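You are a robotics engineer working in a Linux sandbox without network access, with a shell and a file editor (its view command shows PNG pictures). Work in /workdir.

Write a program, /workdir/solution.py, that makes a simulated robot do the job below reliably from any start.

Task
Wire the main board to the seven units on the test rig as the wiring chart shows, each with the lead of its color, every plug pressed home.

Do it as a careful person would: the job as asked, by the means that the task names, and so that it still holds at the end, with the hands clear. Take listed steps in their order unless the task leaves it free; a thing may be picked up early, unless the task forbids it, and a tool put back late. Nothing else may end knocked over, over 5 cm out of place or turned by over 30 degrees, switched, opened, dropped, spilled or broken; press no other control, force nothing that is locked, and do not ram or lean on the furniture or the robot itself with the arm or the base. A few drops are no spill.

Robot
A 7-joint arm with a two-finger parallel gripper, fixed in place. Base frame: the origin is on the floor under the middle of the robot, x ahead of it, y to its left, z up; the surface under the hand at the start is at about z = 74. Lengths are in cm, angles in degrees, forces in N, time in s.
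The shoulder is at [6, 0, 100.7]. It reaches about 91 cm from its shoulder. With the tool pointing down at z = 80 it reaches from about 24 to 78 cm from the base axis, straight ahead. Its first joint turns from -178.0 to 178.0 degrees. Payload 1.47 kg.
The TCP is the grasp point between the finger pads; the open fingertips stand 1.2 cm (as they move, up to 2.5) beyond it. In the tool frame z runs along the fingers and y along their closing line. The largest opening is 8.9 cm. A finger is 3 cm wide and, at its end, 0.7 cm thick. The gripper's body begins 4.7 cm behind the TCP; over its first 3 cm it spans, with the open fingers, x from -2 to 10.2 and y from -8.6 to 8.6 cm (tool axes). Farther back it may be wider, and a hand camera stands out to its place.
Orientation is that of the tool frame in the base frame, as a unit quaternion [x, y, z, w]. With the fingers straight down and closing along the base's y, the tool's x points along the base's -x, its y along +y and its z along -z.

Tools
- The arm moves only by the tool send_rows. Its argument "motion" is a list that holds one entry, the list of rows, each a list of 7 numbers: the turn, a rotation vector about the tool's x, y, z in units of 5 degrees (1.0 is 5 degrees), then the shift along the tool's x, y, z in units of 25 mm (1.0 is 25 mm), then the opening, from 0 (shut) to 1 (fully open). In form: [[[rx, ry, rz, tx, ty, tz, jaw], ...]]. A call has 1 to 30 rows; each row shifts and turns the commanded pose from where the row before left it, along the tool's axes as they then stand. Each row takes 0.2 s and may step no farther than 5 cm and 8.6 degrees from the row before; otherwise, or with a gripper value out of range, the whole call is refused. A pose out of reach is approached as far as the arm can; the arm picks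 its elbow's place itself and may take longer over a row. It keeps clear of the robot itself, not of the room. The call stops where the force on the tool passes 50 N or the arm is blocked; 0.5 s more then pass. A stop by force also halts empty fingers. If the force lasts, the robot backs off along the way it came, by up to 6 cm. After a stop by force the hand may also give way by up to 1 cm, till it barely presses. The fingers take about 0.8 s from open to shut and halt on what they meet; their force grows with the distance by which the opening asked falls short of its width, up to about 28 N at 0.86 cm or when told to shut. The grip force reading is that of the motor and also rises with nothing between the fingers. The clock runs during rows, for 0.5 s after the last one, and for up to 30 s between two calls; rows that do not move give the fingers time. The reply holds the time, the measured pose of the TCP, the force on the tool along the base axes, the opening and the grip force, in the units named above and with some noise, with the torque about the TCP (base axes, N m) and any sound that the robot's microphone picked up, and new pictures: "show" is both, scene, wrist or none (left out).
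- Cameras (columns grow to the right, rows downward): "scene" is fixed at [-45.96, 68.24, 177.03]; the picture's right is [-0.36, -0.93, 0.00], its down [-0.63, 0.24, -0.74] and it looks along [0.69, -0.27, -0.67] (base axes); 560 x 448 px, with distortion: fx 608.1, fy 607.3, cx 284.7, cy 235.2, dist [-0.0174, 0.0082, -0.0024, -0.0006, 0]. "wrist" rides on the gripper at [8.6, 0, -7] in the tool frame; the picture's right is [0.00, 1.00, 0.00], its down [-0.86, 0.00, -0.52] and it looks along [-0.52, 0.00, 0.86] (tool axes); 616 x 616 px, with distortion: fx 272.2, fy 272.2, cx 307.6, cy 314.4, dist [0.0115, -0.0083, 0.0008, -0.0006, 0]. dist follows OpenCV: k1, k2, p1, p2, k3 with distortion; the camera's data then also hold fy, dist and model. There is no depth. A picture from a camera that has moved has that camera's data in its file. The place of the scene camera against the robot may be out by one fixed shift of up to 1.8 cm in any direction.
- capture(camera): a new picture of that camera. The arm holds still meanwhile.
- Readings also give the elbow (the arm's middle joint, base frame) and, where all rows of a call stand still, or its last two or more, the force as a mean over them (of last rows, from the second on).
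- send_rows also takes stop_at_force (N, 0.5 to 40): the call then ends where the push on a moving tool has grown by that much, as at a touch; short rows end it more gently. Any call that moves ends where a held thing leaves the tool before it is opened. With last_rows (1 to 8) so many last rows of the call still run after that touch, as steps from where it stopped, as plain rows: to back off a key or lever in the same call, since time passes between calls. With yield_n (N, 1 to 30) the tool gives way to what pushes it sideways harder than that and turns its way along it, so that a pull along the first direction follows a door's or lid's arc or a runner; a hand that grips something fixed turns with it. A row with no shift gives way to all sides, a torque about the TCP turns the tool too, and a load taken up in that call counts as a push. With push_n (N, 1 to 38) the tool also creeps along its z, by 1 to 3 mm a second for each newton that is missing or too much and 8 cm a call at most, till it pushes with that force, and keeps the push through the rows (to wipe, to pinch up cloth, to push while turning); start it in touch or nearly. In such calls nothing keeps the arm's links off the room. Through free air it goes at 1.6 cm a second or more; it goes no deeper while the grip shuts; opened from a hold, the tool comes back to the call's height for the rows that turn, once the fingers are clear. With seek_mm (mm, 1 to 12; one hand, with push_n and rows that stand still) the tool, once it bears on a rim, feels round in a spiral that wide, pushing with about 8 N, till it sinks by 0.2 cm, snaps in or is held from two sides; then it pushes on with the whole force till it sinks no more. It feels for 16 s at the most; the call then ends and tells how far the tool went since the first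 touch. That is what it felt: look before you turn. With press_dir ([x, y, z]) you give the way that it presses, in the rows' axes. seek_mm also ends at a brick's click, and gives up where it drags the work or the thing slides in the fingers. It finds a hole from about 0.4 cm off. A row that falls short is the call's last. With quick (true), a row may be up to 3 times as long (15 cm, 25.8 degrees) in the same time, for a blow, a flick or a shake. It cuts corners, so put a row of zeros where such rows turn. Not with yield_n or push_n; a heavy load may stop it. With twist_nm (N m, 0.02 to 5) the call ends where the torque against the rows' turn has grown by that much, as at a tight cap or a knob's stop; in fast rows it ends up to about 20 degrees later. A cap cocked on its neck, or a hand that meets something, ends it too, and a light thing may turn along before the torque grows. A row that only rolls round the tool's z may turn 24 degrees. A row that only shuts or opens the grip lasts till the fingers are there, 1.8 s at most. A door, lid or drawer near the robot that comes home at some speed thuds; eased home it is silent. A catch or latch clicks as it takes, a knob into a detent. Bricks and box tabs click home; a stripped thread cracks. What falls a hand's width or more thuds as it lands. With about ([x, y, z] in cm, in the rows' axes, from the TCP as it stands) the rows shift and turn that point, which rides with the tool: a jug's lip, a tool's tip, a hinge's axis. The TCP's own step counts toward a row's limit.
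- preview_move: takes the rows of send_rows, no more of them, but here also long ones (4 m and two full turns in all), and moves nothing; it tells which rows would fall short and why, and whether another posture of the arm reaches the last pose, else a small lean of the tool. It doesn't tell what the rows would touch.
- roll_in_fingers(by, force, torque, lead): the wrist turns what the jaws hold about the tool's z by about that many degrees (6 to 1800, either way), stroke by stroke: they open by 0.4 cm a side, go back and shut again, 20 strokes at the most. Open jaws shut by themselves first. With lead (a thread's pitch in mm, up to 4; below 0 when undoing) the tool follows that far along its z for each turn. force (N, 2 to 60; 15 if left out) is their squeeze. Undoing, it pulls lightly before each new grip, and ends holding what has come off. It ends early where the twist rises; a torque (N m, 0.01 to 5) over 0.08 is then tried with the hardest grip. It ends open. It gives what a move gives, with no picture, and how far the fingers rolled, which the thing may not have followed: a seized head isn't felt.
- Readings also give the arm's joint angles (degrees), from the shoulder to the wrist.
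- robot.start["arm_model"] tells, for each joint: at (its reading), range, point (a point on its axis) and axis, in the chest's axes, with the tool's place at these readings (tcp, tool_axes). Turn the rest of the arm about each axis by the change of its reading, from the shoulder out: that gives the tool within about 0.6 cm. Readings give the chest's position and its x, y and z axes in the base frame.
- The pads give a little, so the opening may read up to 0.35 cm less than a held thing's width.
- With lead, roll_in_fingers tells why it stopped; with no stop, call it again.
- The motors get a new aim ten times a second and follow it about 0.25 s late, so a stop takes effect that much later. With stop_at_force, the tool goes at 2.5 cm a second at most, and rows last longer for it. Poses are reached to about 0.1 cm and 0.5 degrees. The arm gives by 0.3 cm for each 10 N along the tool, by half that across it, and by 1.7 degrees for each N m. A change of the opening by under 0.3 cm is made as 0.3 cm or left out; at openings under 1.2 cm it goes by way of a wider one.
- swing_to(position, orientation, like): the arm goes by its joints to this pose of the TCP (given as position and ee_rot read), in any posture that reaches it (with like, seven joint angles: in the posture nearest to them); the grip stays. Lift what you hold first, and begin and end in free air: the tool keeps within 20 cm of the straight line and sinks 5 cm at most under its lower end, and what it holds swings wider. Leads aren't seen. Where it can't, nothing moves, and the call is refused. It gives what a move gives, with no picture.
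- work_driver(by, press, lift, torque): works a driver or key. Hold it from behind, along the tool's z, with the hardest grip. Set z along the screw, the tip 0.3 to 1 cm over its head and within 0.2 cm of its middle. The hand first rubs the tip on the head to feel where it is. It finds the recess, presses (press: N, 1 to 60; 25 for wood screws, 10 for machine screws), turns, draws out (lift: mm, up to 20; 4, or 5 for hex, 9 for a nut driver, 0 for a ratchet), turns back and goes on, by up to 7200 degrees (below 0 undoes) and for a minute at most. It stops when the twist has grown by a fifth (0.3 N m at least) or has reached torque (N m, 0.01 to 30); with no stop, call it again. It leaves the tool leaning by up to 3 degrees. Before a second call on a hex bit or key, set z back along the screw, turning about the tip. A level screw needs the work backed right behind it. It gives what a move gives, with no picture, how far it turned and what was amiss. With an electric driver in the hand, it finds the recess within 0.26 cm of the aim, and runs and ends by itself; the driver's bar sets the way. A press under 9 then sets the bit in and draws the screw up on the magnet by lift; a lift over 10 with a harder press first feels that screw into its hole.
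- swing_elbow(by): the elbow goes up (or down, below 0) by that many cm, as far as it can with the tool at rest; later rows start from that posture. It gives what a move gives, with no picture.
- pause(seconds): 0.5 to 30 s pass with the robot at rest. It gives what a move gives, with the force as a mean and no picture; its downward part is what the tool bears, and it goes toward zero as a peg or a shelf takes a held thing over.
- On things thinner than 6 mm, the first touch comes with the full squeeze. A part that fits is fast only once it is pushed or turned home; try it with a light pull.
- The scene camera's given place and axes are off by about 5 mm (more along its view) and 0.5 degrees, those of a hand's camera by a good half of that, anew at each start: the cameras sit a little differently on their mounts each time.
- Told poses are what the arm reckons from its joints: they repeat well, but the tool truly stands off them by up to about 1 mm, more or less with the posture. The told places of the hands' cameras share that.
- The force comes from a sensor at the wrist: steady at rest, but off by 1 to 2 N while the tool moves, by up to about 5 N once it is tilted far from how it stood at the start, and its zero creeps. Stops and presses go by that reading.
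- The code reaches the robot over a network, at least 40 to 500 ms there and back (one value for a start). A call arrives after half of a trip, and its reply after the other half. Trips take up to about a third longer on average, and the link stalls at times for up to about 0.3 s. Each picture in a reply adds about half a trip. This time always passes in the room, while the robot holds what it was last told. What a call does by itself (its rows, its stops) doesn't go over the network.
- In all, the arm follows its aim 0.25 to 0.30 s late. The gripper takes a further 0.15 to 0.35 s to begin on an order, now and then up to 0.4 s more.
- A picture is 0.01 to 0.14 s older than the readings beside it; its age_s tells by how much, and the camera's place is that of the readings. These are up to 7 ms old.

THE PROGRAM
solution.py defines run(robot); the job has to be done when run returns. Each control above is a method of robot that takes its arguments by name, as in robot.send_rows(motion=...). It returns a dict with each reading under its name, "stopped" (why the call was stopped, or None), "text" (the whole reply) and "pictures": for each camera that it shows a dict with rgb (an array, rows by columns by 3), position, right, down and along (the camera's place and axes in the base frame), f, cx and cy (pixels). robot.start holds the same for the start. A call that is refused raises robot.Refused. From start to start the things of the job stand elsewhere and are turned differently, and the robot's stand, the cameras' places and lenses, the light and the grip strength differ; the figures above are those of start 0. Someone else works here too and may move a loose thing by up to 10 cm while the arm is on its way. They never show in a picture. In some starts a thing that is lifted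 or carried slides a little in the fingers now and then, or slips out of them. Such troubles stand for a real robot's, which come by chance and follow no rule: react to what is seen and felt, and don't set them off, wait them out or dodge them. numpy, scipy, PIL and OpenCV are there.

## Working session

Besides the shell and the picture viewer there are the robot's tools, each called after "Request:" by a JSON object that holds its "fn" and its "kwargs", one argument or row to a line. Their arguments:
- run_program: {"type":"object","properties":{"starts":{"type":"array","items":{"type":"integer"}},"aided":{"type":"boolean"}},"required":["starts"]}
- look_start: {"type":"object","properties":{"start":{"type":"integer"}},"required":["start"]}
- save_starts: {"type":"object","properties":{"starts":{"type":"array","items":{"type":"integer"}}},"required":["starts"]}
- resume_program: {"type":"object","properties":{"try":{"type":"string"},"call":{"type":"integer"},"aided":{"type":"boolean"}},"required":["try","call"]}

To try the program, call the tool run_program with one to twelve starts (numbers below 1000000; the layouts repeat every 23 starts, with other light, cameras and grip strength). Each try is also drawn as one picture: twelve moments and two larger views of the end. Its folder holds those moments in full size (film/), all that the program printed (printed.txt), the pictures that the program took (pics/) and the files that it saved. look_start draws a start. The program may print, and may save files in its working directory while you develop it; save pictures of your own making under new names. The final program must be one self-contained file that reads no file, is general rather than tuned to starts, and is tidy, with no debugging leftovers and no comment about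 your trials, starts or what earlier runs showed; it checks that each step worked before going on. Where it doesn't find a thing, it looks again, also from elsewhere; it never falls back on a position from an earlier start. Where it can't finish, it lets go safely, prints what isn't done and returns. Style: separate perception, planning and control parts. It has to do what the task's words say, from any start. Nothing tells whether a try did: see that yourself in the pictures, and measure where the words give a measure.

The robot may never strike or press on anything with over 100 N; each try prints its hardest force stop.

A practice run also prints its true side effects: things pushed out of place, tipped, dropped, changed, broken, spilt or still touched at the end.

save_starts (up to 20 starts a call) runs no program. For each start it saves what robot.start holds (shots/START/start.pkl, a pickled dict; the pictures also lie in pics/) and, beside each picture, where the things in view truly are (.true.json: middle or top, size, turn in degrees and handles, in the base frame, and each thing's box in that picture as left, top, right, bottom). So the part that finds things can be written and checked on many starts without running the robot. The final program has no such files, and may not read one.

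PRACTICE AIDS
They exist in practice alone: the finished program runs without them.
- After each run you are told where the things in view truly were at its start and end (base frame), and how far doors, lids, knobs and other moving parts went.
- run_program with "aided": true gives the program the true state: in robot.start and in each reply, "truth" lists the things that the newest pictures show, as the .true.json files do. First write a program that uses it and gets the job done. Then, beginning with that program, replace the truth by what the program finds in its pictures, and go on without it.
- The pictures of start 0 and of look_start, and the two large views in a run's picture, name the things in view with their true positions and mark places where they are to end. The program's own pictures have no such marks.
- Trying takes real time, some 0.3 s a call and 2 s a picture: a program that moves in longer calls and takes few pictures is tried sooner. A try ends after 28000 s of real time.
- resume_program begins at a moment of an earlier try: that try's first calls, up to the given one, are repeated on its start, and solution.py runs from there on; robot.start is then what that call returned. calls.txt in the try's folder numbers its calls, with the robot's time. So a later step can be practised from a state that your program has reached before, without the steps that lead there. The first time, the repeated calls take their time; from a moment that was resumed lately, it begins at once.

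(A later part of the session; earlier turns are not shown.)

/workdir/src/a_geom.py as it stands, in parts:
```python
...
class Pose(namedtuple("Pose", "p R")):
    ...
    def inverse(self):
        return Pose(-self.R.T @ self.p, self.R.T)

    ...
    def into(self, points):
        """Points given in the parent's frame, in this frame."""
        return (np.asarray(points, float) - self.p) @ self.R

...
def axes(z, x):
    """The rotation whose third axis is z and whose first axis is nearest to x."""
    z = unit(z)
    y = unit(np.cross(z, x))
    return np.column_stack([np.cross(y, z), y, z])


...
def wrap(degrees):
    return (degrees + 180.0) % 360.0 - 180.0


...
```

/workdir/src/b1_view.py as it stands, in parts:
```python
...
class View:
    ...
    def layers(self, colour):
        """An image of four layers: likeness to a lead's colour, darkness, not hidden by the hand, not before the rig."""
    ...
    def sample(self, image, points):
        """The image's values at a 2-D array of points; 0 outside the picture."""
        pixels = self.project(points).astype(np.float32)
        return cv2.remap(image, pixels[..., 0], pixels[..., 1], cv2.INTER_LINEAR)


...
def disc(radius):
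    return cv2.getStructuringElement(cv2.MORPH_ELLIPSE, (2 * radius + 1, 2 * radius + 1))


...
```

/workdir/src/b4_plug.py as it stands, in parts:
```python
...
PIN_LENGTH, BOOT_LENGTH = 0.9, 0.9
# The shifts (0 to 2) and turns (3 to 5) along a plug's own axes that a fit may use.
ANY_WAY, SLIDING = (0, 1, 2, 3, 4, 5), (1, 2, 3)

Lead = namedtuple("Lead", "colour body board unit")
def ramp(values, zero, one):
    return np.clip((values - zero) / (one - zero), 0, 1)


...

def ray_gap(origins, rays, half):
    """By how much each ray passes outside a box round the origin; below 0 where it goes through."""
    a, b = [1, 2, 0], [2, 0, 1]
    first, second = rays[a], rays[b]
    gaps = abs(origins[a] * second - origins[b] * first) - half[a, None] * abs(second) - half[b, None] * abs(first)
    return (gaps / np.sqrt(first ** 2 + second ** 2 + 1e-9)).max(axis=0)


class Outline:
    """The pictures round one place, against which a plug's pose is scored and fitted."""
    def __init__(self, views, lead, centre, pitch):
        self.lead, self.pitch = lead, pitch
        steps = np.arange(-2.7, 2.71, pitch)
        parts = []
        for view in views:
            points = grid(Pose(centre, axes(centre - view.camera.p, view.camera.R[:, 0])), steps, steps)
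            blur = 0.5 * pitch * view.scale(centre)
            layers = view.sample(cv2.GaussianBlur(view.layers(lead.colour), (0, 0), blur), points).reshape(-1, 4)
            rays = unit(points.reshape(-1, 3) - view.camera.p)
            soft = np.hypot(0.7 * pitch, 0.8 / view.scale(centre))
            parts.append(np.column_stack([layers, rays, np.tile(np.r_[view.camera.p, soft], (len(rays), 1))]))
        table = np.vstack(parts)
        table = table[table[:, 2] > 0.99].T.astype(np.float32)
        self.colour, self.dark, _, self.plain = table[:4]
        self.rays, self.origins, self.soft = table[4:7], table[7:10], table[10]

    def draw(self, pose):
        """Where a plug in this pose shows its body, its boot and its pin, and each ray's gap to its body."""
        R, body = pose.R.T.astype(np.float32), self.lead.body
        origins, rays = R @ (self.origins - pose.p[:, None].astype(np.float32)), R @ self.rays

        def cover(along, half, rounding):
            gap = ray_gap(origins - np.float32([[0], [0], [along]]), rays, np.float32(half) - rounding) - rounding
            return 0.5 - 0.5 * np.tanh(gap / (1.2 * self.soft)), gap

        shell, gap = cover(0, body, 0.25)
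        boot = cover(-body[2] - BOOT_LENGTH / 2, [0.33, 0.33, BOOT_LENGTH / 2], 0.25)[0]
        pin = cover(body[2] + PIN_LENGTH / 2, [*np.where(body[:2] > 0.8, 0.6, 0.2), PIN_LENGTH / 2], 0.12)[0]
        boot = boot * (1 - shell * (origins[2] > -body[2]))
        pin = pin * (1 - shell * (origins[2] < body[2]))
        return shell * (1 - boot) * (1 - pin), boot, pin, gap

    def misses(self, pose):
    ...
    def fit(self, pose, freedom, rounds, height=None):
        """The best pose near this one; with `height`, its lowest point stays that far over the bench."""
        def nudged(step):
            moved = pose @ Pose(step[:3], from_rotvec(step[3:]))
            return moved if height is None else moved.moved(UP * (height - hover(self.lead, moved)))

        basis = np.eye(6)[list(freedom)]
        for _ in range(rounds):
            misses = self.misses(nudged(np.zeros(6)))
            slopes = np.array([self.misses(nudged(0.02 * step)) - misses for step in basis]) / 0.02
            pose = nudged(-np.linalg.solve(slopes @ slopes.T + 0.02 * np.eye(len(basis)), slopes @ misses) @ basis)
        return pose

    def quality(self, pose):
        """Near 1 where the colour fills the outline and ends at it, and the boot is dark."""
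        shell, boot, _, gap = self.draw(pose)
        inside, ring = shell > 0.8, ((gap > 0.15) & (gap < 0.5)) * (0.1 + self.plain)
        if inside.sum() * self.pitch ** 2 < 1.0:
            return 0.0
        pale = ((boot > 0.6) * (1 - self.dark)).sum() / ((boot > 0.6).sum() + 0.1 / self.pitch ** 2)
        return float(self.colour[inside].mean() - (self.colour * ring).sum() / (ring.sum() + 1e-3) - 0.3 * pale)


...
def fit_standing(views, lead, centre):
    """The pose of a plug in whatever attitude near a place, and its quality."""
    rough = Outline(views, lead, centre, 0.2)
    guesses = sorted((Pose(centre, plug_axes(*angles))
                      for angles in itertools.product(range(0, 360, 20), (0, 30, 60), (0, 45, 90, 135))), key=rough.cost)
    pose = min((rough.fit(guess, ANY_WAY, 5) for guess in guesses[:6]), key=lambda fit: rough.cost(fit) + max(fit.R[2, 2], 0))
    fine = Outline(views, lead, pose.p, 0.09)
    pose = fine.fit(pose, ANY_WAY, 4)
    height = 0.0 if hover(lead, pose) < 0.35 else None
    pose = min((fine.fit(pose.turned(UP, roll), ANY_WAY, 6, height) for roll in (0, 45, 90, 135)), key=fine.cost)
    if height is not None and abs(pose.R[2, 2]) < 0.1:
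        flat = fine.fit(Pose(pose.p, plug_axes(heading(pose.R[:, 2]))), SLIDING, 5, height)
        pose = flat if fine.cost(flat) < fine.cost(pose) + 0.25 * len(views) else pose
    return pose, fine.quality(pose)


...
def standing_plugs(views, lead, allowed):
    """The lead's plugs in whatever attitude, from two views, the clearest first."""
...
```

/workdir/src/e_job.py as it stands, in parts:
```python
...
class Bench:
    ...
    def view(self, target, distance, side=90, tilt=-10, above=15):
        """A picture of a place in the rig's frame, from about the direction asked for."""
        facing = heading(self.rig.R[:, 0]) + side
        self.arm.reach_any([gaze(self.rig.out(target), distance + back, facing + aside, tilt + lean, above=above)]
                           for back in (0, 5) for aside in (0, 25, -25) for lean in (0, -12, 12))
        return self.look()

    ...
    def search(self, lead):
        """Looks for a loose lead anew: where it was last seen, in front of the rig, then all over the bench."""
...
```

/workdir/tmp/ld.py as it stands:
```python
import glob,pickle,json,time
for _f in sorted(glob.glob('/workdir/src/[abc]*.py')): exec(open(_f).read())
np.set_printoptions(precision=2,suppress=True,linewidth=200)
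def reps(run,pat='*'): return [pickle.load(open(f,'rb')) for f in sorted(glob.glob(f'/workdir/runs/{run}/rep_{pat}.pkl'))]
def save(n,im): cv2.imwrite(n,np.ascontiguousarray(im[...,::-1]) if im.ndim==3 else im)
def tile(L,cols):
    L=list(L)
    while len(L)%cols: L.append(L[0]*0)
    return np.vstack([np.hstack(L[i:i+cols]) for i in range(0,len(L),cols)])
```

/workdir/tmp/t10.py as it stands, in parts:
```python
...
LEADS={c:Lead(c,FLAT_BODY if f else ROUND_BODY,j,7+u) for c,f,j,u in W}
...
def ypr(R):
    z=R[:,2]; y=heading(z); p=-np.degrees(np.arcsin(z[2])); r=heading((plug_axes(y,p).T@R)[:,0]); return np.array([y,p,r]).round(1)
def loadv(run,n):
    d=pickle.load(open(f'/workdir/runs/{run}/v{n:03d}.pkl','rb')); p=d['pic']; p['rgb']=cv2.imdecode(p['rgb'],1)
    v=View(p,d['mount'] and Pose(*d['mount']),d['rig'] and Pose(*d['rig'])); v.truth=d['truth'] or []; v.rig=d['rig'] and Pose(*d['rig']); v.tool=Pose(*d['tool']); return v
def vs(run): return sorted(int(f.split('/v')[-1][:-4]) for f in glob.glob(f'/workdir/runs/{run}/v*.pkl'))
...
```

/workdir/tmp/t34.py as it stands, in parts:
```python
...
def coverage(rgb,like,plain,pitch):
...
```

View /workdir/start0/pics/000_scene.png

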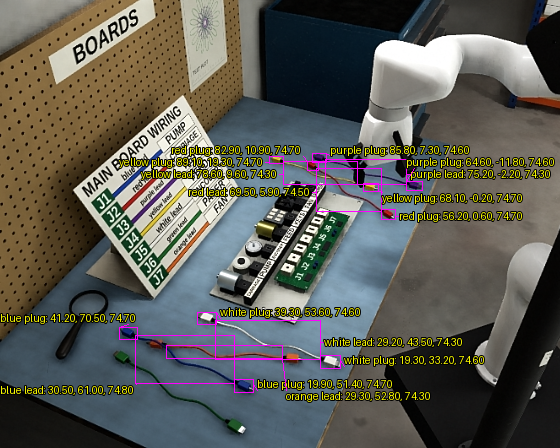

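```bash
cd /workdir; ls runs | tail -20; cat tmp/t10.py; cat tmp/s1.py; cat tmp/t34.py; cat tmp/t35.py; cut -c1-200 runs/013_start1/log.txt | head -90
```

```text
003_start1
004_start1
005_start0
005_start1
005_start11
005_start4
006_start11
007_start0
007_start1
007_start11
008_start11
009_start11
010_start11
011_start11
012_start11
013_start0
013_start1
013_start11
013_start3
014_start1
exec(open('/workdir/tmp/ld.py').read())
W=[('blue',0,0,1),('red',0,1,0),('purple',1,2,4),('yellow',0,3,3),('white',1,4,2),('green',1,5,6),('orange',0,6,5)]
LEADS={c:Lead(c,FLAT_BODY if f else ROUND_BODY,j,7+u) for c,f,j,u in W}
def overlay(view,lead,pose,h=2.9,size=240):
    c=view.project(pose.p); s=view.scale(pose.p)*h; k=size/(2*s)
    M=np.array([[k,0,size/2-k*c[0]],[0,k,size/2-k*c[1]]]); im=cv2.warpAffine(view.rgb,M,(size,size),flags=cv2.INTER_CUBIC)
    C=np.array(list(itertools.product((-1,1),repeat=3))); P=view.project(pose.out(C*lead.body))@M[:,:2].T+M[:,2]
    for i,j in itertools.combinations(range(8),2):
        if abs(C[i]-C[j]).sum()==2: cv2.line(im,tuple(P[i].round().astype(int).tolist()),tuple(P[j].round().astype(int).tolist()),(0,255,255),1)
    P=view.project(pose.out([[0,0,1.2],[0,0,2.2]]))@M[:,:2].T+M[:,2]; cv2.line(im,*[tuple(p.round().astype(int).tolist()) for p in P],(255,0,255),1)
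    return im
def ypr(R):
    z=R[:,2]; y=heading(z); p=-np.degrees(np.arcsin(z[2])); r=heading((plug_axes(y,p).T@R)[:,0]); return np.array([y,p,r]).round(1)
def loadv(run,n):
    d=pickle.load(open(f'/workdir/runs/{run}/v{n:03d}.pkl','rb')); p=d['pic']; p['rgb']=cv2.imdecode(p['rgb'],1)
    v=View(p,d['mount'] and Pose(*d['mount']),d['rig'] and Pose(*d['rig'])); v.truth=d['truth'] or []; v.rig=d['rig'] and Pose(*d['rig']); v.tool=Pose(*d['tool']); return v
def vs(run): return sorted(int(f.split('/v')[-1][:-4]) for f in glob.glob(f'/workdir/runs/{run}/v*.pkl'))
def layer_ov(view,lead,pose,size=240):
    import copy; v=copy.copy(view); L=view.layers(lead.colour); v.rgb=(np.dstack([L[...,0],L[...,0],np.maximum(L[...,0],L[...,1])])*255).astype(np.uint8); return overlay(v,lead,pose,size=size)
exec(open('/workdir/tmp/t10.py').read())
import sys
out=sys.argv[1]; cols=int(sys.argv[2]); sc=float(sys.argv[3]); L=[]
for a in sys.argv[4:]:
    run,ns=a.split(':')
    for n in ns.split(','):
        V=vs(run); n=int(n); n=V[n] if n<0 else max(k for k in V if k<=n)
        im=cv2.resize(loadv(run,n).rgb[...,::-1].copy(),None,fx=sc,fy=sc,interpolation=cv2.INTER_AREA if sc<1 else cv2.INTER_CUBIC)
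        cv2.putText(im,f'{run[-7:]} {n}',(3,14),0,0.5,(0,255,255),1); L.append(im)
while len(L)%cols: L.append(L[0]*0)
cv2.imwrite(out,np.vstack([np.hstack(L[i:i+cols]) for i in range(0,len(L),cols)]))
NOMAIN=1
exec(open('/workdir/tmp/t31.py').read())
import sys
MODE=[0,0.35,1.0]
_init=Outline.__init__
def coverage(rgb,like,plain,pitch):
    rgb=rgb**MODE[2]
    inner=cv2.erode((like>0.8).astype(np.uint8),disc(max(1,int(0.2/pitch))))>0
    if inner.sum()<3: return like
    own,bench=np.median(rgb[inner],axis=0),np.median(rgb[like<0.2],axis=0)
    a,b=np.moveaxis(np.maximum(rgb@np.linalg.pinv([own,bench]),0),2,0)
    pur=a/(a+b+0.03)
    if MODE[0]==1: al=ramp(pur,MODE[1]-0.2,MODE[1]+0.2)
    else:
        loc=cv2.dilate(a.astype(np.float32),disc(max(1,round(0.2/pitch))))
        al=ramp(np.maximum(pur,a/np.maximum(loc,0.4)),MODE[1]-0.25,MODE[1]+0.25)
    near=cv2.dilate(like,disc(max(1,round(0.45/pitch))))
    return like+plain*(al*near-like)
def init(self,views,lead,centre,pitch):
    self.lead, self.pitch = lead, pitch
    steps = np.arange(-2.7, 2.71, pitch); parts = []; self.imgs=[]
    for view in views:
        points = grid(Pose(centre, axes(centre - view.camera.p, view.camera.R[:, 0])), steps, steps)
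        blur = 0.5 * pitch * view.scale(centre)
        layers = view.sample(cv2.GaussianBlur(view.layers(lead.colour), (0, 0), blur), points)
        if MODE[0] and pitch<0.1 and (lead.colour!='white'):
            layers[...,0]=coverage(view.sample(cv2.GaussianBlur(view.rgb.astype(np.float32)/255,(0,0),blur),points),layers[...,0].copy(),layers[...,3],pitch)
        self.imgs.append(layers[...,0]); layers=layers.reshape(-1,4)
        rays = unit(points.reshape(-1, 3) - view.camera.p)
        soft = np.hypot(0.7 * pitch, 0.8 / view.scale(centre))
        parts.append(np.column_stack([layers, rays, np.tile(np.r_[view.camera.p, soft], (len(rays), 1))]))
    table = np.vstack(parts); table = table[table[:, 2] > 0.99].T.astype(np.float32)
    self.colour, self.dark, _, self.plain = table[:4]
    self.rays, self.origins, self.soft = table[4:7], table[7:10], table[10]
Outline.__init__=init
C=[]
for run,(n,col,p,a),I,V,l in grasps(['013_start0','013_start1','013_start3','013_start11']):
    views=[loadv(run,k) for k in I]; rig=views[0].rig; P=rig@Pose(p,plug_axes(*a)); t=tr(views[1],col,P.p)
    C.append((run,n,col,views,P,t,a))
if __name__=='__main__':
  for mode in ([0,0,1],[1,.35,1],[1,.25,1],[2,.5,1],[2,.4,1],[1,.25,2.2],[2,.45,2.2]):
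    MODE[:]=mode; sw={}; dp=[]; gm=[]
    for run,n,col,views,P,t,a in C:
        lead=LEADS[col]; o=Outline(views,lead,P.p,0.09)
        if hover(lead,P)>.5 or col=='white': continue
        fl=abs(a[1])<5 and p[2]<1.2
        if fl:
            best=[]
            for s in np.arange(-.2,.15,.04):
                o.lead=lead._replace(body=lead.body+s); Q=o.fit(Pose(np.r_[P.p[:2],74+lead.body[0]],plug_axes(heading(P.R[:,2]))),SLIDING,3); best.append((o.cost(Q),s))
            sw.setdefault(col,[]).append(min(best)[1]); o.lead=lead
        Q=min((o.fit(P.turned(UP,r),ANY_WAY,8,0.0) for r in (0,45,90,135)),key=o.cost)
        if t and abs(90-t['tilt']-a[1])<20: dp.append((90-t['tilt']-ypr(Q.R)[1],abs(90-t['tilt'])>3))
        if col=='green': gm.append(int(abs(wrap(2*ypr(Q.R)[2]))/2))
    dp=np.array(dp)
    print(mode,{k:(round(np.mean(v),2),round(np.std(v),2)) for k,v in sw.items()},'\n   flat',dp[dp[:,1]==0,0].mean().round(1),dp[dp[:,1]==0,0].std().round(1),'reared',dp[dp[:,1]==1,0].mean().round(1),dp[dp[:,1]==1,0].std().round(1),abs(dp[:,0]).max().round(),gm)
exec(open('/workdir/tmp/ld.py').read())
import sys
def hist(run):
    last={}; out=[]
    for n in sorted(int(f.split('/v')[-1][:-4]) for f in glob.glob(f'/workdir/runs/{run}/v*.pkl')):
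        d=pickle.load(open(f'/workdir/runs/{run}/v{n:03d}.pkl','rb'))
        if not d['rig']: continue
        rig=Pose(*d['rig'])
        for t in d['truth'] or []:
            if t['name'].endswith('plug'):
                p=rig.into(t['centre']); k=np.argmin(np.linalg.norm(SOCKETS+1.2*UP-p,axis=1))
                if np.linalg.norm(SOCKETS[k]+1.2*UP-p)<0.8:
                    s=(t['centre'][2],t['tilt'])
                    if last.get(k)!=s: out.append(f"{n}:{t['name'][:3]}{'JU'[k//7]} {s[0]}/{s[1]}"); last[k]=s
    print(run,' '.join(out))
for r in sys.argv[1:]: hist(r)
[9 17s] rig [ 44.7  -14.07  74.05] -89.8 mount [ 0.18 -0.27 -0.28] [0.01 0.04 0.08] grip None b1 r0 p4f y3 w2f g6f o5 
[14 26s] scan (36, 6) red:(35,-9c)(32,19c) purple:(41,-8)(43,20) yellow:(28,-13c)(28,16c)
[18 32s] scan (-36, 6) blue:(-39,-8)(-35,21) white:(-29,-13)(-27,15) green:(-48,13)(-46,-16) orange:(-35,-17c)(-34,12c)b0.2
[18 32s] == connect_board purple
[22 42s]   inspect purple [43.2 20.3  0.6] [85. -0.  0.] h 0.0 | err [ 0.   -0.07  0.05] dpitch 0
[30 53s]   grasped lean 68 w 1.8 open 3.4 tipx -0.38 width 1.8 N 28.0 | err [-0.   -0.05  0.03] dpitch 0
[34 62s]   carried side 180 w 1.8 | err [-0.04  0.02  0.02] dpitch -2
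[47 84s]    press 0.97/-0 0.82/2 0.69/6 0.53/10 0.47/15 0.42/19 0.35/23 -0.03/19snap
[47 84s]   HOME off [0.06 0.03 0.  ]
[49 87s] == connect_unit purple
[54 96s]   inspect purple [ 15.2 -11.7   0.9] [-57.  16. 178.] h 0.0 | err [ 0.02 -0.02  0.03] dpitch 2
[60 104s]   grasped lean 67 w 1.8 open 3.4 tipx -0.75 width 1.8 N 27.7 | err [-0.03  0.03  0.01] dpitch 0
[63 109s]   carried side 0 w 1.8 | err [ 0.07  0.04 -0.06] dpitch 0
[75 129s]    press 0.82/1 0.66/4 0.60/6 0.57/10 0.38/13 0.32/16 -0.10/12snap
[75 129s]   HOME off [0.04 0.02 0.09]
[79 136s] scan (36, 6) red:(35,-9c)(32,19c)b0.1 yellow:(28,16c)
[79 136s] == connect_board white
[84 144s]   inspect white [-27.2  15.3   0.6] [86. -0.  0.] h 0.0 | err [ 0.   -0.14  0.04] dpitch 0
[90 154s]   grasped lean 62 w 1.8 open 3.4 tipx -0.40 width 1.83 N 28.1 | err [ 0.   -0.23  0.05] dpitch 0
[94 164s]   carried side 0 w 1.83 | err [-0.01  0.08  0.17] dpitch -2
[105 182s]    press 0.95/1 0.83/4 0.73/7 0.59/9 0.51/13 0.09/10snap
[105 182s]   HOME off [-0.   -0.03 -0.1 ]
[107 186s] == connect_unit white
[112 195s]   inspect white [-10.3 -14.    1. ] [-97.  20.   3.] h 0.0 | err [0.   0.05 0.04] dpitch 0
[118 204s]   grasped lean 68 w 1.8 open 3.4 tipx -0.75 width 1.83 N 27.9 | err [-0.27  0.11  0.17] dpitch -16
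[121 209s]   carried side 180 w 1.83 | err [-0.32  0.01  0.25] dpitch -16
[131 226s]    press 0.93/0 0.86/4 0.84/10 0.82/14 0.81/18
[139 238s]    press 0.91/1 0.78/4 0.77/10 0.75/13 0.73/20
[146 249s]    press 0.95/2 0.94/8 0.94/12 0.92/18
[157 266s]    press 0.96/-0 0.88/3 0.75/6 0.73/11 0.71/18 0.69/22 0.68/26 0.58/31
[157 266s] SETBACK press_home the plug did not go home w 1.8 q [ 39.  16. -41. 131. -15.  37. -79.]
[162 277s] == connect_unit white
[167 283s]   inspect white [-10.4 -14.2   1.2] [-105.   29.    8.] h 0.0 | err [-0.07  0.03  0.08] dpitch 0
[174 295s]   grasped lean 68 w 1.8 open 3.4 tipx -0.83 width 1.8 N 28.1 | err [-0.14 -0.01  0.18] dpitch -7
[177 300s]   carried side 180 w 1.8 | err [-0.07  0.    0.12] dpitch -9
[187 317s]    press 1.03/0 0.83/2 0.73/6 0.71/13 0.71/18
[198 334s]    press 1.02/0 0.88/4 0.73/7 0.73/13 0.72/18 0.66/22 0.63/28 0.53/31
[198 334s] SETBACK press_home the plug did not go home w 1.8 q [ 53.  22. -55. 131.  -2.  36. -90.]
[203 345s] == start_over white
[207 354s] == lay_out white
[208 356s]   >  heard pop F [0.3, 0.4, -0.6] w 1.8
[209 363s]   >  heard pop, pop F [0.6, 0.0, 0.6] w 1.8
[211 364s]   carried side 180 w 1.8 | err [-0.1   0.    0.01] dpitch -1
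[216 375s] scan (0, -10) yellow:(28,-13c)(28,16c) white:(14,-17)
[220 383s] scan (-36, 6) blue:(-39,-8)(-35,21) green:(-48,13)(-46,-16) orange:(-35,-17c)(-34,12c)b0.1
[222 385s] scan (-36, 6) blue:(-39,-8)(-35,21) green:(-48,13)(-46,-16) orange:(-35,-17c)(-34,12c)b0.1
[222 385s] == connect_board white
[226 393s]   inspect white [ 13.7 -16.7   0.6] [12. -0.  0.] h 0.0 | err [ 0.   -0.12 -0.07] dpitch 0
[235 412s]   grasped lean 50 w 1.8 open 3.4 tipx -0.44 width 1.8 N 28.1 | err [ 0.   -0.11 -0.02] dpitch 0
[239 423s]   carried side 180 w 1.83 | err [-0.01  0.01 -0.05] dpitch -2
[251 442s]    press 0.94/-0 0.76/3 0.63/5 0.59/9 0.45/13 0.38/16 -0.05/16snap
[251 442s]   HOME off [0.06 0.03 0.03]
[253 445s] == connect_unit white
[254 445s] REFUSED swing_to it found no way there; nothing moved [ -72.  -49.   22.  110. -117.  -37.  -16.]
[260 456s]   inspect white [-7.2 -8.7  1.3] [ -74.   19. -103.] h 0.0 | err [ 0.02 -0.06 -0.01] dpitch 2
[266 466s]   grasped lean 62 w 1.2 open 2.8 tipx -0.40 width 1.2 N 28.2 | err [-0.08  0.03 -0.04] dpitch 3
[269 470s]   carried side -90 w 1.2 | err [0.   0.08 0.07] dpitch -1
[281 490s]    press 0.91/0 0.76/2 0.68/4 0.58/9 0.39/11 0.35/15 -0.08/10snap
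[281 490s]   HOME off [0.04 0.06 0.06]
[283 494s] == connect_board green
[289 505s]   inspect green [-47.8  12.5   0.6] [95. -0.  0.] h 0.0 
[295 513s]   grasped lean 68 w 1.8 open 3.4 tipx -0.39 width 1.8 N 27.8 
[299 522s]   carried side 0 w 1.8 
[311 542s]    press 0.92/1 0.80/4 0.68/6 0.66/10 0.48/13 0.43/15 0.03/11snap
[311 542s]   HOME off [ 0.04  0.01 -0.05]
[313 546s] == connect_unit green
[319 555s]   inspect green [-10.7 -10.4   1. ] [-120.   19.    7.] h 0.0 
[328 568s]   grasped lean 62 w 1.8 open 3.4 tipx -0.37 width 1.83 N 27.8 
[332 578s]   carried side 0 w 1.83 
[345 599s]    press 1.03/1 0.91/4 0.85/6 0.82/10 0.82/13 0.60/14 0.52/17 0.09/14snap
[345 599s]   HOME off [ 0.12  0.05 -0.1 ]
[349 608s] scan (-36, 6) blue:(-39,-8)(-35,21) orange:(-35,-17)(-34,12c)b0.1
[349 608s] == connect_board blue
[355 618s]   inspect blue [-39.   -7.7   0.7] [-97.  -0.   0.] h 0.0 | err [ 0.    0.03 -0.  ] dpitch 0
[363 630s]   grasped lean 56 w 1.4 open 3.0 tipx -0.51 width 1.41 N 28.1 | err [0.   0.08 0.03] dpitch 0
[367 639s]   carried side 180 w 1.41 | err [0.05 0.06 0.1 ] dpitch 0
[378 657s]    press 1.01/-0 0.84/3 0.70/6 0.56/9 0.45/14 0.06/10snap
[378 657s]   HOME off [ 0.05  0.02 -0.08]
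[380 661s] == connect_unit blue
[385 669s]   inspect blue [ -0.3 -15.6   0.8] [-99.   7.  92.] h 0.0 | err [ 0.03 -0.03  0.03] dpitch 1
[391 677s]   grasped lean 62 w 1.4 open 3.0 tipx -0.67 width 1.41 N 28.0 | err [-0.15 -0.11  0.22] dpitch -7
[394 682s]   carried side -90 w 1.41 | err [-0.07  0.01  0.27] dpitch -7
[409 707s]    press 1.02/0 0.93/4 0.80/6 0.77/11 0.71/14 0.67/17 0.62/20 0.57/24 0.50/28 0.31/31
[414 715s]    holds True
[414 715s]   HOME off [ 0.02  0.03 -0.43]
[419 723s] scan (-36, 6) orange:(-35,-17)(-34,12)b0.1
[419 723s] == connect_board orange
[424 729s]   inspect orange [-34.1  11.9   0.7] [88. -0.  0.] h 0.0 
[433 746s]   grasped lean 68 w 1.4 open 3.0 tipx -0.61 width 1.41 N 27.9 
[437 755s]   carried side 0 w 1.41 
```

```bash
cd /workdir; python tmp/s1.py tmp/m.png 3 0.8 013_start11:-4,-3,-1 013_start3:-4,-2,-1; python tmp/t35.py 013_start11 013_start3; grep -c . runs/013_start*/log.txt; tail -n2 runs/013_start*/log.txt | cut -c1-200
```

```text
013_start11 52:purJ 79.0/1 95:purU 78.6/2 95:purJ 79.0/0 154:whiJ 79.0/5 161:whiJ 79.0/4 165:whiJ 79.0/3 184:whiJ 79.1/2 184:whiU 78.6/2 217:bluJ 79.0/1 217:purJ 79.0/1 219:whiU 78.6/1 222:whiJ 79.0/3 224:whiJ 79.0/4 229:whiJ 79.1/8 253:bluU 78.6/3 426:whiJ 79.1/9 426:whiU 78.6/0 426:yelJ 79.0/4 433:whiJ 79.2/9 438:yelJ 79.0/2 473:whiJ 79.2/8 473:whiU 78.6/1 473:yelJ 79.0/1 480:bluJ 79.0/3 485:bluJ 79.1/3 503:yelU 78.7/1 503:yelJ 79.0/3 568:redJ 79.0/0 568:bluU 78.6/2 600:redU 78.6/3
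013_start3 55:whiJ 79.0/3 166:whiJ 79.0/2 205:whiU 78.6/2 231:whiU 78.6/1 231:whiJ 79.0/1 339:whiU 78.6/2 339:whiJ 79.0/0 397:whiJ 79.0/1 397:yelJ 79.0/2 427:yelJ 79.0/1 427:yelU 78.6/3 458:bluJ 79.0/3 465:whiJ 79.0/2 470:bluJ 79.0/1 470:whiJ 79.0/0 488:bluU 78.6/1 525:purJ 79.0/3 536:purJ 79.0/2 555:yelJ 79.0/0 555:purU 78.8/7 555:purJ 79.0/1 591:redJ 79.0/3 591:bluJ 79.1/4 591:purU 78.8/8 591:purJ 79.0/2 603:redJ 79.0/1 603:purU 78.8/7 640:bluJ 79.1/3 653:redJ 79.0/3 671:redU 78.6/1 671:redJ 79.0/2 671:bluU 78.6/0 706:yelJ 79.0/1 714:purU 78.8/8 716:yelJ 79.0/7 721:yelJ 79.1/4 721:purU 78.8/7
runs/013_start0/log.txt:264
runs/013_start1/log.txt:153
runs/013_start11/log.txt:122
runs/013_start3/log.txt:187
==> runs/013_start0/log.txt <==
[1121 1978s] check None
[1121 1978s] end [1, 2, 3, 4, 5, 6, 7, 9, 10, 11, 12, 13] sounds snapsnapsnapsnapsnappopsnapsnappopthud, thudsnappopsnapsnappop, popsnapsnapsnappopsnapsnap cpu 87

==> runs/013_start1/log.txt <==
[726 1258s] check None
[726 1258s] end [0, 1, 2, 3, 4, 5, 6, 7, 8, 9, 10, 11, 12, 13] sounds snapsnapsnappoppop, popsnapsnapsnapsnapsnapsnapsnapsnappopsnapsnapsnappopsnap cpu 54

==> runs/013_start11/log.txt <==
[611 919s] check None
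[611 919s] end [0, 1, 2, 3, 4, 5, 6, 7, 8, 9, 10, 11, 12, 13] sounds snapsnapsnapsnapsnapsnapsnapsnapsnapsnapsnapsnapsnapsnap cpu 35

==> runs/013_start3/log.txt <==
[855 1370s] check None
[855 1370s] end [0, 1, 2, 3, 4, 6, 7, 8, 9, 10, 11, 12] sounds snappopsnapsnapsnapsnapsnapsnapsnapsnapsnapsnapsnapsnap cpu 58
```

View /workdir/tmp/m.png

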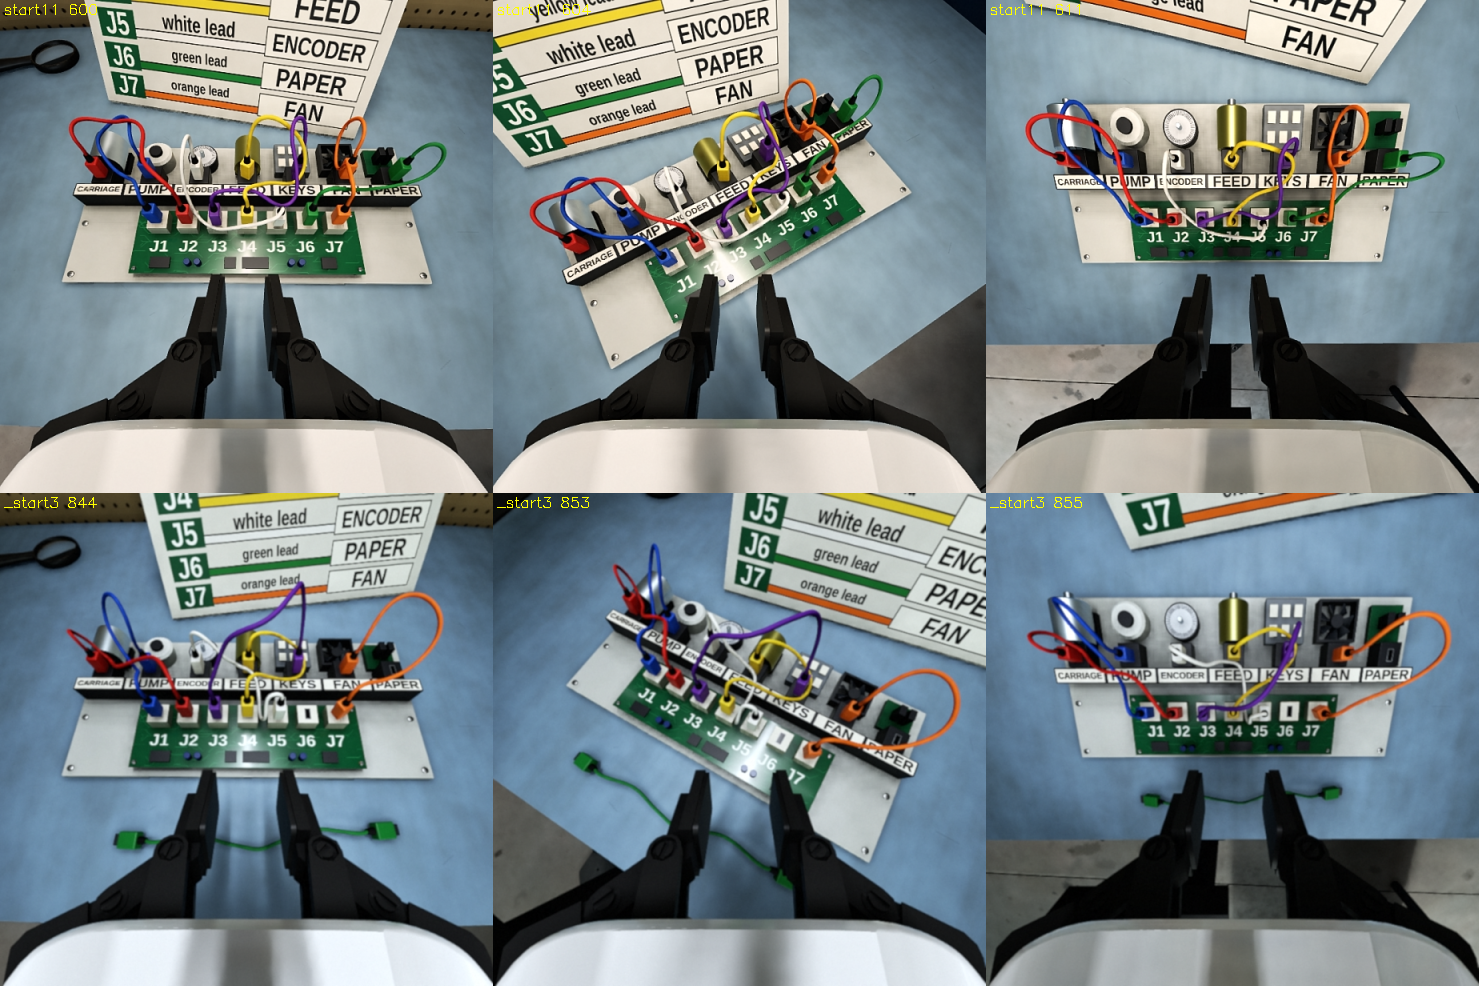

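```bash
cd /workdir; cat > tmp/t36.py <<'E'
import re,glob,sys
R=[]
for f in sorted(sum([glob.glob(f'runs/{p}*/log.txt') for p in sys.argv[1:]],[])):
    mode=None
    for l in open(f):
        if '== ' in l: mode=l.split('== ')[1].split()
        m=re.search(r'inspect \w+ \[(.*?)\] \[(.*?)\].*dpitch (-?\d+)',l)
        if m: ins=(float(m[2].split()[1]),int(m[3]))
        m=re.search(r'grasped lean (\d+) w (\S+).*dpitch (-?\d+)',l)
        if m and mode[0]=='connect_unit': R.append((int(m[1]),ins[0]+ins[1],int(m[3])-ins[1],mode[1][:3]))
for lean in sorted({r[0] for r in R}): print(lean,[(int(r[1]),r[2],r[3]) for r in sorted(R) if r[0]==lean])
E
python tmp/t36.py 00 01; grep -h -i -o "out of reach.\{0,300\}" runs/013_start*/calls.txt runs/014*/printed.txt | head -5; cat runs/014_start1/printed.txt | cut -c1-700 | head -20
```

```text
46 [(7, 0, 'yel')]
50 [(0, 0, 'red')]
55 [(4, -4, 'whi')]
56 [(22, 0, 'yel')]
59 [(20, -5, 'red')]
60 [(14, 0, 'blu'), (18, -1, 'blu')]
62 [(8, -8, 'blu'), (15, 0, 'yel'), (21, 0, 'red'), (21, 1, 'whi'), (34, -1, 'whi')]
67 [(10, -8, 'pur'), (18, -2, 'pur')]
68 [(10, 1, 'whi'), (15, -12, 'red'), (17, -9, 'yel'), (20, -16, 'whi'), (20, 0, 'pur'), (20, 1, 'pur'), (25, -13, 'whi'), (28, -1, 'red'), (29, -7, 'whi'), (37, 2, 'yel'), (42, 0, 'red')]
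out of reach, approached as far as the arm can': "row 7 (row 7: the arm would meet the robot's body; short by 4.5 cm and 0.0 degrees)", "joints allow a turn about the tool's z of": [80.0, 0.0]} 
out of reach, approached as far as the arm can: row 7 (row 7: the arm would meet the robot's body; short by 4.5 cm and 0.0 degrees)
-- ok {'stopped': None, 'every row is in reach': ''} 
TEXT every row is in reach
-- far {'stopped': None, 'would fall short': 'row 2, 3 (row 2: joint 7 at its end (1 is at the shoulder); short by 42.5 cm and 0.0 degrees; another posture of the arm reaches the last pose)'} 
TEXT would fall short: row 2, 3 (row 2: joint 7 at its end (1 is at the shoulder); short by 42.5 cm and 0.0 degrees; another posture of the arm reaches the last pose)
-- roll {'stopped': None, 'would fall short': "row 2, 3, 4 (row 2: the arm would meet the robot's body; short by 0.0 cm and 91.0 degrees; another posture of the arm reaches the last pose)"} 
TEXT would fall short: row 2, 3, 4 (row 2: the arm would meet the robot's body; short by 0.0 cm and 91.0 degrees; another posture of the arm reaches the last pose)
-- short {'stopped': None, 'time': 2.8, 'position': [14.19, -7.17, 104.81], 'ee_rot': [0.0, 1.0, -0.001, 0.001], 'ft_force': [0.3, -0.1, 0.0], 'wrist_torque': [0.03, 0.03, 0.0], 'width': 8.88, 'gripper_force': 0.1, 'joint angles': [40.8, -92.2, -17.6, 147.0, -21.5, 123.4, -150.6], 'elbow': [-15.3, -20.5, 104.6], 'out of reach, approached as far as the arm can': "row 7 (row 7: the arm would meet the robot's body; short by 4.5 cm and 0.0 degrees)", "joints allow a turn about the tool's z of": [80.0, 0.0]} 
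TEXT time: 2.8
position: [14.19, -7.17, 104.81]
ee_rot: [0.0, 1.0, -0.001, 0.001]
ft_force: [0.3, -0.1, 0.0]
wrist_torque: [0.03, 0.03, 0.0]
width: 8.88
gripper_force: 0.1
joint angles: [40.8, -92.2, -17.6, 147.0, -21.5, 123.4, -150.6]
elbow: [-15.3, -20.5, 104.6]
out of reach, approached as far as the arm can: row 7 (row 7: the arm would meet the robot's body; short by 4.5 cm and 0.0 degrees)
joints allow a turn about the tool's z of: [80.0, 0.0]
chest position: [0.0, 0.01, 100.7]
chest axes: [[1.0,
```

```bash
cd /workdir; cp -r src src_013; cat tmp/ld.py tmp/t31.py tmp/t33.py; python - <<'E'
import re
s=open('/workdir/src/b4_plug.py').read()
s=s.replace('''# The shifts (0 to 2) and turns (3 to 5) along a plug's own axes that a fit may use.
ANY_WAY, SLIDING = (0, 1, 2, 3, 4, 5), (1, 2, 3)
''','''# The motions that a fit may use, as shifts along and turns about the plug's own axes.
ANY_WAY, SLIDING = np.eye(6), np.eye(6)[1:4]
IN_SOCKET = np.array([[0, 0, 1, 0, 0, 0], [0, 1.5, 0, 1, 0, 0], [-1.5, 0, 0, 0, 1, 0], [0, 0, 0, 0, 0, 1]])
''')
s=s.replace('''def ray_gap(origins''','''def coverage(rgb, alike, pitch):
    """The share of each pixel that a plug covers, from the mix of its colour with the bench's."""
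    inner = cv2.erode(np.uint8(alike > 0.8), disc(round(0.2 / pitch))) > 0
    if inner.sum() < 3:
        return alike
    colours = [np.median(rgb[inner], axis=0), np.median(rgb[alike < 0.2], axis=0)]
    own, bench = np.moveaxis(np.maximum(rgb @ np.linalg.pinv(colours), 0), 2, 0)
    share = np.maximum(own / (own + bench + 0.03), own / np.maximum(cv2.dilate(own, disc(round(0.2 / pitch))), 0.4))
    return ramp(share, 0.25, 0.75) * cv2.dilate(alike, disc(round(0.45 / pitch)))


def ray_gap(origins''')
s=s.replace('''        steps = np.arange(-2.7, 2.71, pitch)
''','''        steps = np.arange(-2.9, 2.91, pitch)
''')
s=s.replace('''            layers = view.sample(cv2.GaussianBlur(view.layers(lead.colour), (0, 0), blur), points).reshape(-1, 4)
''','''            layers, rgb = (view.sample(cv2.GaussianBlur(image, (0, 0), blur), points)
                           for image in (view.layers(lead.colour), np.float32(view.rgb) / 255))
            if pitch < 0.1 and lead.colour != "white":
                layers[..., 0] += layers[..., 3] * (coverage(rgb, layers[..., 0].copy(), pitch) - layers[..., 0])
''')
s=s.replace('''np.column_stack([layers, rays, np.tile''','''np.column_stack([layers.reshape(-1, 4), rays, np.tile''')
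s=s.replace('''        """Where a plug in this pose shows its body, its boot and its pin, and each ray's gap to its body."""''','''        """Where a plug in this pose shows its colour, its boot and its pin, and each ray's gap to its body."""''')
s=s.replace('''        boot = boot * (1 - shell * (origins[2] > -body[2]))
        pin = pin * (1 - shell * (origins[2] < body[2]))
        return shell * (1 - boot) * (1 - pin), boot, pin, gap
''','''        cord = cover(-body[2] - BOOT_LENGTH - 0.5, [0.2, 0.2, 0.6], 0.15)[0]
        boot = boot * (1 - np.where(origins[2] > -body[2], shell, cord * (origins[2] < -body[2] - BOOT_LENGTH)))
        pin = pin * (1 - shell * (origins[2] < body[2]))
        return np.maximum(shell * (1 - pin), cord) * (1 - boot), boot, pin, gap
''')
s=s.replace('''        basis = np.eye(6)[list(freedom)]
''','').replace('for step in basis]','for step in freedom]').replace('np.eye(len(basis)), slopes @ misses) @ basis)','np.eye(len(freedom)), slopes @ misses) @ freedom)')
s=s.replace('''        inside, ring = shell > 0.8, ((gap > 0.15) & (gap < 0.5)) * (0.1 + self.plain)''','''        inside, ring = (shell > 0.8) & (gap < 0), ((gap > 0.15) & (gap < 0.5)) * (0.1 + self.plain)''')
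s=s.replace('''for guess in guesses[:6]), key''','''for guess in guesses[:10]), key''')
open('/workdir/src/b4_plug.py','w').write(s)
E
```

```text
import glob,pickle,json,time
for _f in sorted(glob.glob('/workdir/src/[abc]*.py')): exec(open(_f).read())
np.set_printoptions(precision=2,suppress=True,linewidth=200)
def reps(run,pat='*'): return [pickle.load(open(f,'rb')) for f in sorted(glob.glob(f'/workdir/runs/{run}/rep_{pat}.pkl'))]
def save(n,im): cv2.imwrite(n,np.ascontiguousarray(im[...,::-1]) if im.ndim==3 else im)
def tile(L,cols):
    L=list(L)
    while len(L)%cols: L.append(L[0]*0)
    return np.vstack([np.hstack(L[i:i+cols]) for i in range(0,len(L),cols)])
exec(open('/workdir/tmp/t10.py').read())
import re
def grasps(runs):
    out=[]
    for run in runs:
        ins=None
        for l in open(f'/workdir/runs/{run}/log.txt'):
            m=re.match(r'\[(\d+) \d+s\]\s+inspect (\w+) \[(.*?)\] \[(.*?)\]',l)
            if m: ins=(int(m[1]),m[2],np.array(m[3].split(),float),np.array(m[4].split(),float))
            if 'grasped' in l or 'SETBACK grasp' in l:
                n=int(l[1:].split()[0]); V=[k for k in vs(run) if ins[0]<k<=n]
                out.append((run,ins,[k for k in vs(run) if k<=ins[0]][-2:],V,l.strip()))
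    return out
def tr(v,col,p):
    c=[t for t in v.truth if t['name']==col+' plug' and np.linalg.norm(t['centre']-p)<2.5]
    return c[0] if c else None
if 'NOMAIN' not in globals():
  for run,(n,col,p,a),I,V,l in grasps(['013_start0','013_start1','013_start3','013_start11']):
    if len(V)<2 or abs(a[1])<3: continue
    views=[loadv(run,k) for k in I+V]; rig=views[0].rig; P=rig.out(p); T=[tr(v,col,P) for v in views]
    if None in T: continue
    lead=LEADS[col]; pose,q=fit_standing(views[:2],lead,P); s=f'{run[-2:]} {n} {col[:3]} '+re.sub(r'.*grasped (lean \d+).*',r'\1',l)[:8]+f' true pitch {[90-t["tilt"] for t in T[1:]]} moved {(np.array(T[3]["centre"])-T[1]["centre"])@plug_axes(a[0]+heading(rig.R[:,0]))} fit {ypr(pose.R)[1]:.0f} '
    for v in views[2:]:
        for pitch in (0.2,0.07):
            o=Outline([v],lead,pose.p,pitch)
            # freedom in the un-rolled frame
            y,pp,r=ypr(pose.R)
            def f(x): 
                Q=Pose(pose.p+plug_axes(y)@[0,x[0],x[1]],plug_axes(y+57*x[2],pp+57*x[3],r)); return Q.moved(-UP*hover(lead,Q))
            x=np.zeros(4)
            for it in range(6):
                m=o.misses(f(x)); J=np.array([o.misses(f(x+0.02*e))-m for e in np.eye(4)])/0.02
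                x=x-np.linalg.solve(J@J.T+np.diag([.02,.02,.02,.02 if pitch<.1 else 9]),J@m)
            pose=f(x)
        s+=f'{ypr(pose.R)[1]:.0f} '
    print(s)
NOMAIN=1
exec(open('/workdir/tmp/t31.py').read())
L=[]
for run,(n,col,p,a),I,V,l in grasps(['013_start0','013_start1','013_start3','013_start11']):
    lead=LEADS[col]
    views=[loadv(run,k) for k in I]; rig=views[0].rig; P=rig@Pose(p,plug_axes(*a))
    fine=Outline(views,lead,P.p,0.09); s=''
    if lead.body is FLAT_BODY:
      for h in (0.0,None):
        for roll in (0,90):
            Q=fine.fit(Pose(P.p,plug_axes(a[0]+heading(rig.R[:,0]),a[1],roll)),ANY_WAY,8,h); s+=f'| {fine.cost(Q):.2f} {ypr(Q.R)[1:].round()} h{hover(lead,Q):.2f} '
      t=tr(views[1],col,P.p)
      print(run[-2:],n,col[:3],a,s,t and (90-t['tilt'],round(t['centre'][2]-74,1)))
    if (run[-1],n) in [('0',237),('3',248),('3',815)]:
        for v in views: L.append(layer_ov(v,lead,P))
save('tmp/o.png',tile(L,6))
```

```bash
cd /workdir; cat > tmp/t37.py <<'E'
exec(open('/workdir/tmp/t10.py').read())
import re,sys
def inspections(runs):
    for run in runs:
        for l in open(f'/workdir/runs/{run}/log.txt'):
            m=re.match(r'\[(\d+) \d+s\]\s+inspect (\w+) \[(.*?)\] \[(.*?)\]',l)
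            if m: yield run,int(m[1]),m[2],np.array(m[3].split(),float),np.array(m[4].split(),float)
def tr(v,col,p):
    c=[t for t in v.truth if t['name']==col+' plug' and np.linalg.norm(t['centre']-p)<2.5]
    return c[0] if c else None
if 'NOMAIN' not in globals():
  E=[];t0=time.time()
  for run,n,col,p,a in inspections(sys.argv[1:]):
    views=[loadv(run,k) for k in [k for k in vs(run) if k<=n][-2:]]; rig=views[0].rig; P=rig.out(p); lead=LEADS[col]
    F=standing_plugs(views,lead,lambda q,v:np.linalg.norm(q-P)<3)
    if not F: print(run,n,col,'NONE'); continue
    Q=F[0]; y=ypr((rig.inverse()@Q).R); t=tr(views[1],col,Q.p); q=Outline(views,lead,Q.p,0.09).quality(Q)
    e=np.r_[Q.into(t['centre']),90-t['tilt']-y[1]] if t else None
    if t: E.append(np.r_[e,abs(y[1])>3])
    if abs(wrap(y[0]-a[0]))>8 or abs(y[1]-a[1])>5 or (t and (abs(e[:3]).max()>.15 or abs(e[3])>4)) or q<.65: print(run[-7:],n,col,p,a,'->',y,'err',e,f'q {q:.2f}')
  E=np.array(E)
  for k in (0,1): print('reared' if k else 'flat',(E[:,4]==k).sum(),E[E[:,4]==k,:4].mean(0),E[E[:,4]==k,:4].std(0))
  print(time.time()-t0)
E
(python tmp/t37.py 013_start0 013_start11 > tmp/a.txt & python tmp/t37.py 013_start1 013_start3; wait; cat tmp/a.txt)
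```

```text
_start1 260 white [-7.2 -8.7  1.3] [ -74.   19. -103.] -> [ -74.4   25.5 -103. ] err [ 0.04 -0.11  0.07 -4.5 ] q 0.87
_start1 547 yellow [-15.4 -13.2   1. ] [-52.  20.   0.] -> [-69.2  45.9 143.7] err [0.07 0.03 0.   2.1 ] q 0.79
_start3 57 white [-11.1 -13.7   1.1] [ 80. -22. 170.] -> [-98.2  23.8   7.8] err [-0.09  0.03 -0.11  1.2 ] q 0.91
_start3 63 white [-11.  -13.7   1.2] [-100.   23.   13.] -> [-98.2  23.5  12. ] err [-0.21  0.12 -0.05  1.5 ] q 0.89
_start3 127 white [-12.9 -14.1   1. ] [177.  18.   7.] -> [174.5  18.    5.8] err [0.   0.17 0.03 1.  ] q 0.94
_start3 248 green [-13.1 -14.2   0.9] [179.   1.  92.] -> [-177.8    9.3 -173.2] err None q 0.97
_start3 263 green [-13.1 -14.3   1. ] [179.   1.  96.] -> [-178.7    9.5 -176.8] err None q 0.97
_start3 281 green [-13.  -14.4   1. ] [-180.    1.   99.] -> [-178.2    9.6 -172.9] err None q 0.96
_start3 564 red [31.4 14.   0.7] [90. -0.  0.] -> [88. -0.  0.] err [ 0.   -0.01  0.18  0.  ] q 0.96
_start3 746 green [-12.3 -13.8   0.9] [-171.   -0.   91.] -> [-168.4    9.9 -178.2] err None q 0.98
_start3 761 green [-12.2 -14.    1. ] [-173.    1.   97.] -> [-169.9   10.7 -171.8] err None q 0.97
_start3 799 green [-12.9 -14.1   0.9] [178.   1.  92.] -> [ 177.2   11.9 -178.3] err None q 0.97
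_start3 815 green [ 15.2 -12.9   1. ] [ 3.  0. 95.] -> [  4.8  11.3 174.4] err None q 0.96
_start3 834 green [-12.9 -14.2   1.1] [179.   4. 100.] -> [ 177.    12.7 -172.3] err None q 0.94
flat 13 [ 0.   -0.03  0.04  0.  ] [0.   0.06 0.08 0.  ]
reared 20 [-0.01  0.01  0.    0.77] [0.06 0.07 0.07 1.72]
27.241799116134644
_start0 141 white [ -9.  -14.4   1.1] [-89.   9. -28.] -> [-88.7  15.9   5.1] err [-0.07  0.05  0.05  1.1 ] q 0.86
_start0 237 green [-10.9 -11.6   0.9] [-122.   -0.   85.] -> [-119.    12.  -175.8] err None q 0.98
_start0 304 green [ -7.7 -11.6   1.5] [-45.  35. 105.] -> [-55.5  30.7 103.7] err None q 0.89
_start0 428 blue [-0.3  3.2  3.2] [ 46.  45. 112.] -> [-156.5   43.2  -19.1] err [-0.17 -0.23  0.06  6.8 ] q 0.61
_start0 828 orange [-13.4  -1.1   3.5] [-168.   38. -164.] -> [-165.2   31.8 -163. ] err None q 0.87
_start0 899 red [ 1.9 -8.4  0.9] [-169.  -11.   84.] -> [-171.6   -0.     0. ] err [ 0.1  -0.03  0.15  0.  ] q 0.91
_start0 911 red [ 2.  -8.4  0.9] [-170.   -7.   -8.] -> [-172.     6.7   91.9] err [ 0.02  0.04  0.19 -6.7 ] q 0.93
start11 219 blue [  4.1 -10.4   1. ] [-90.  20. -92.] -> [-89.7  18.9  86.6] err [-0.17  0.09 -0.01 -0.9 ] q 0.94
start11 519 red [31.1 -7.5  0.6] [-81.  -0.   0.] -> [-77.7  -0.    0. ] err [ 0.   -0.17 -0.03  0.  ] q 0.97
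flat 17 [ 0.02 -0.02  0.04  0.35] [0.04 0.07 0.07 1.03]
reared 17 [-0.03 -0.01  0.05  0.25] [0.07 0.07 0.06 2.89]
24.626973867416382
```

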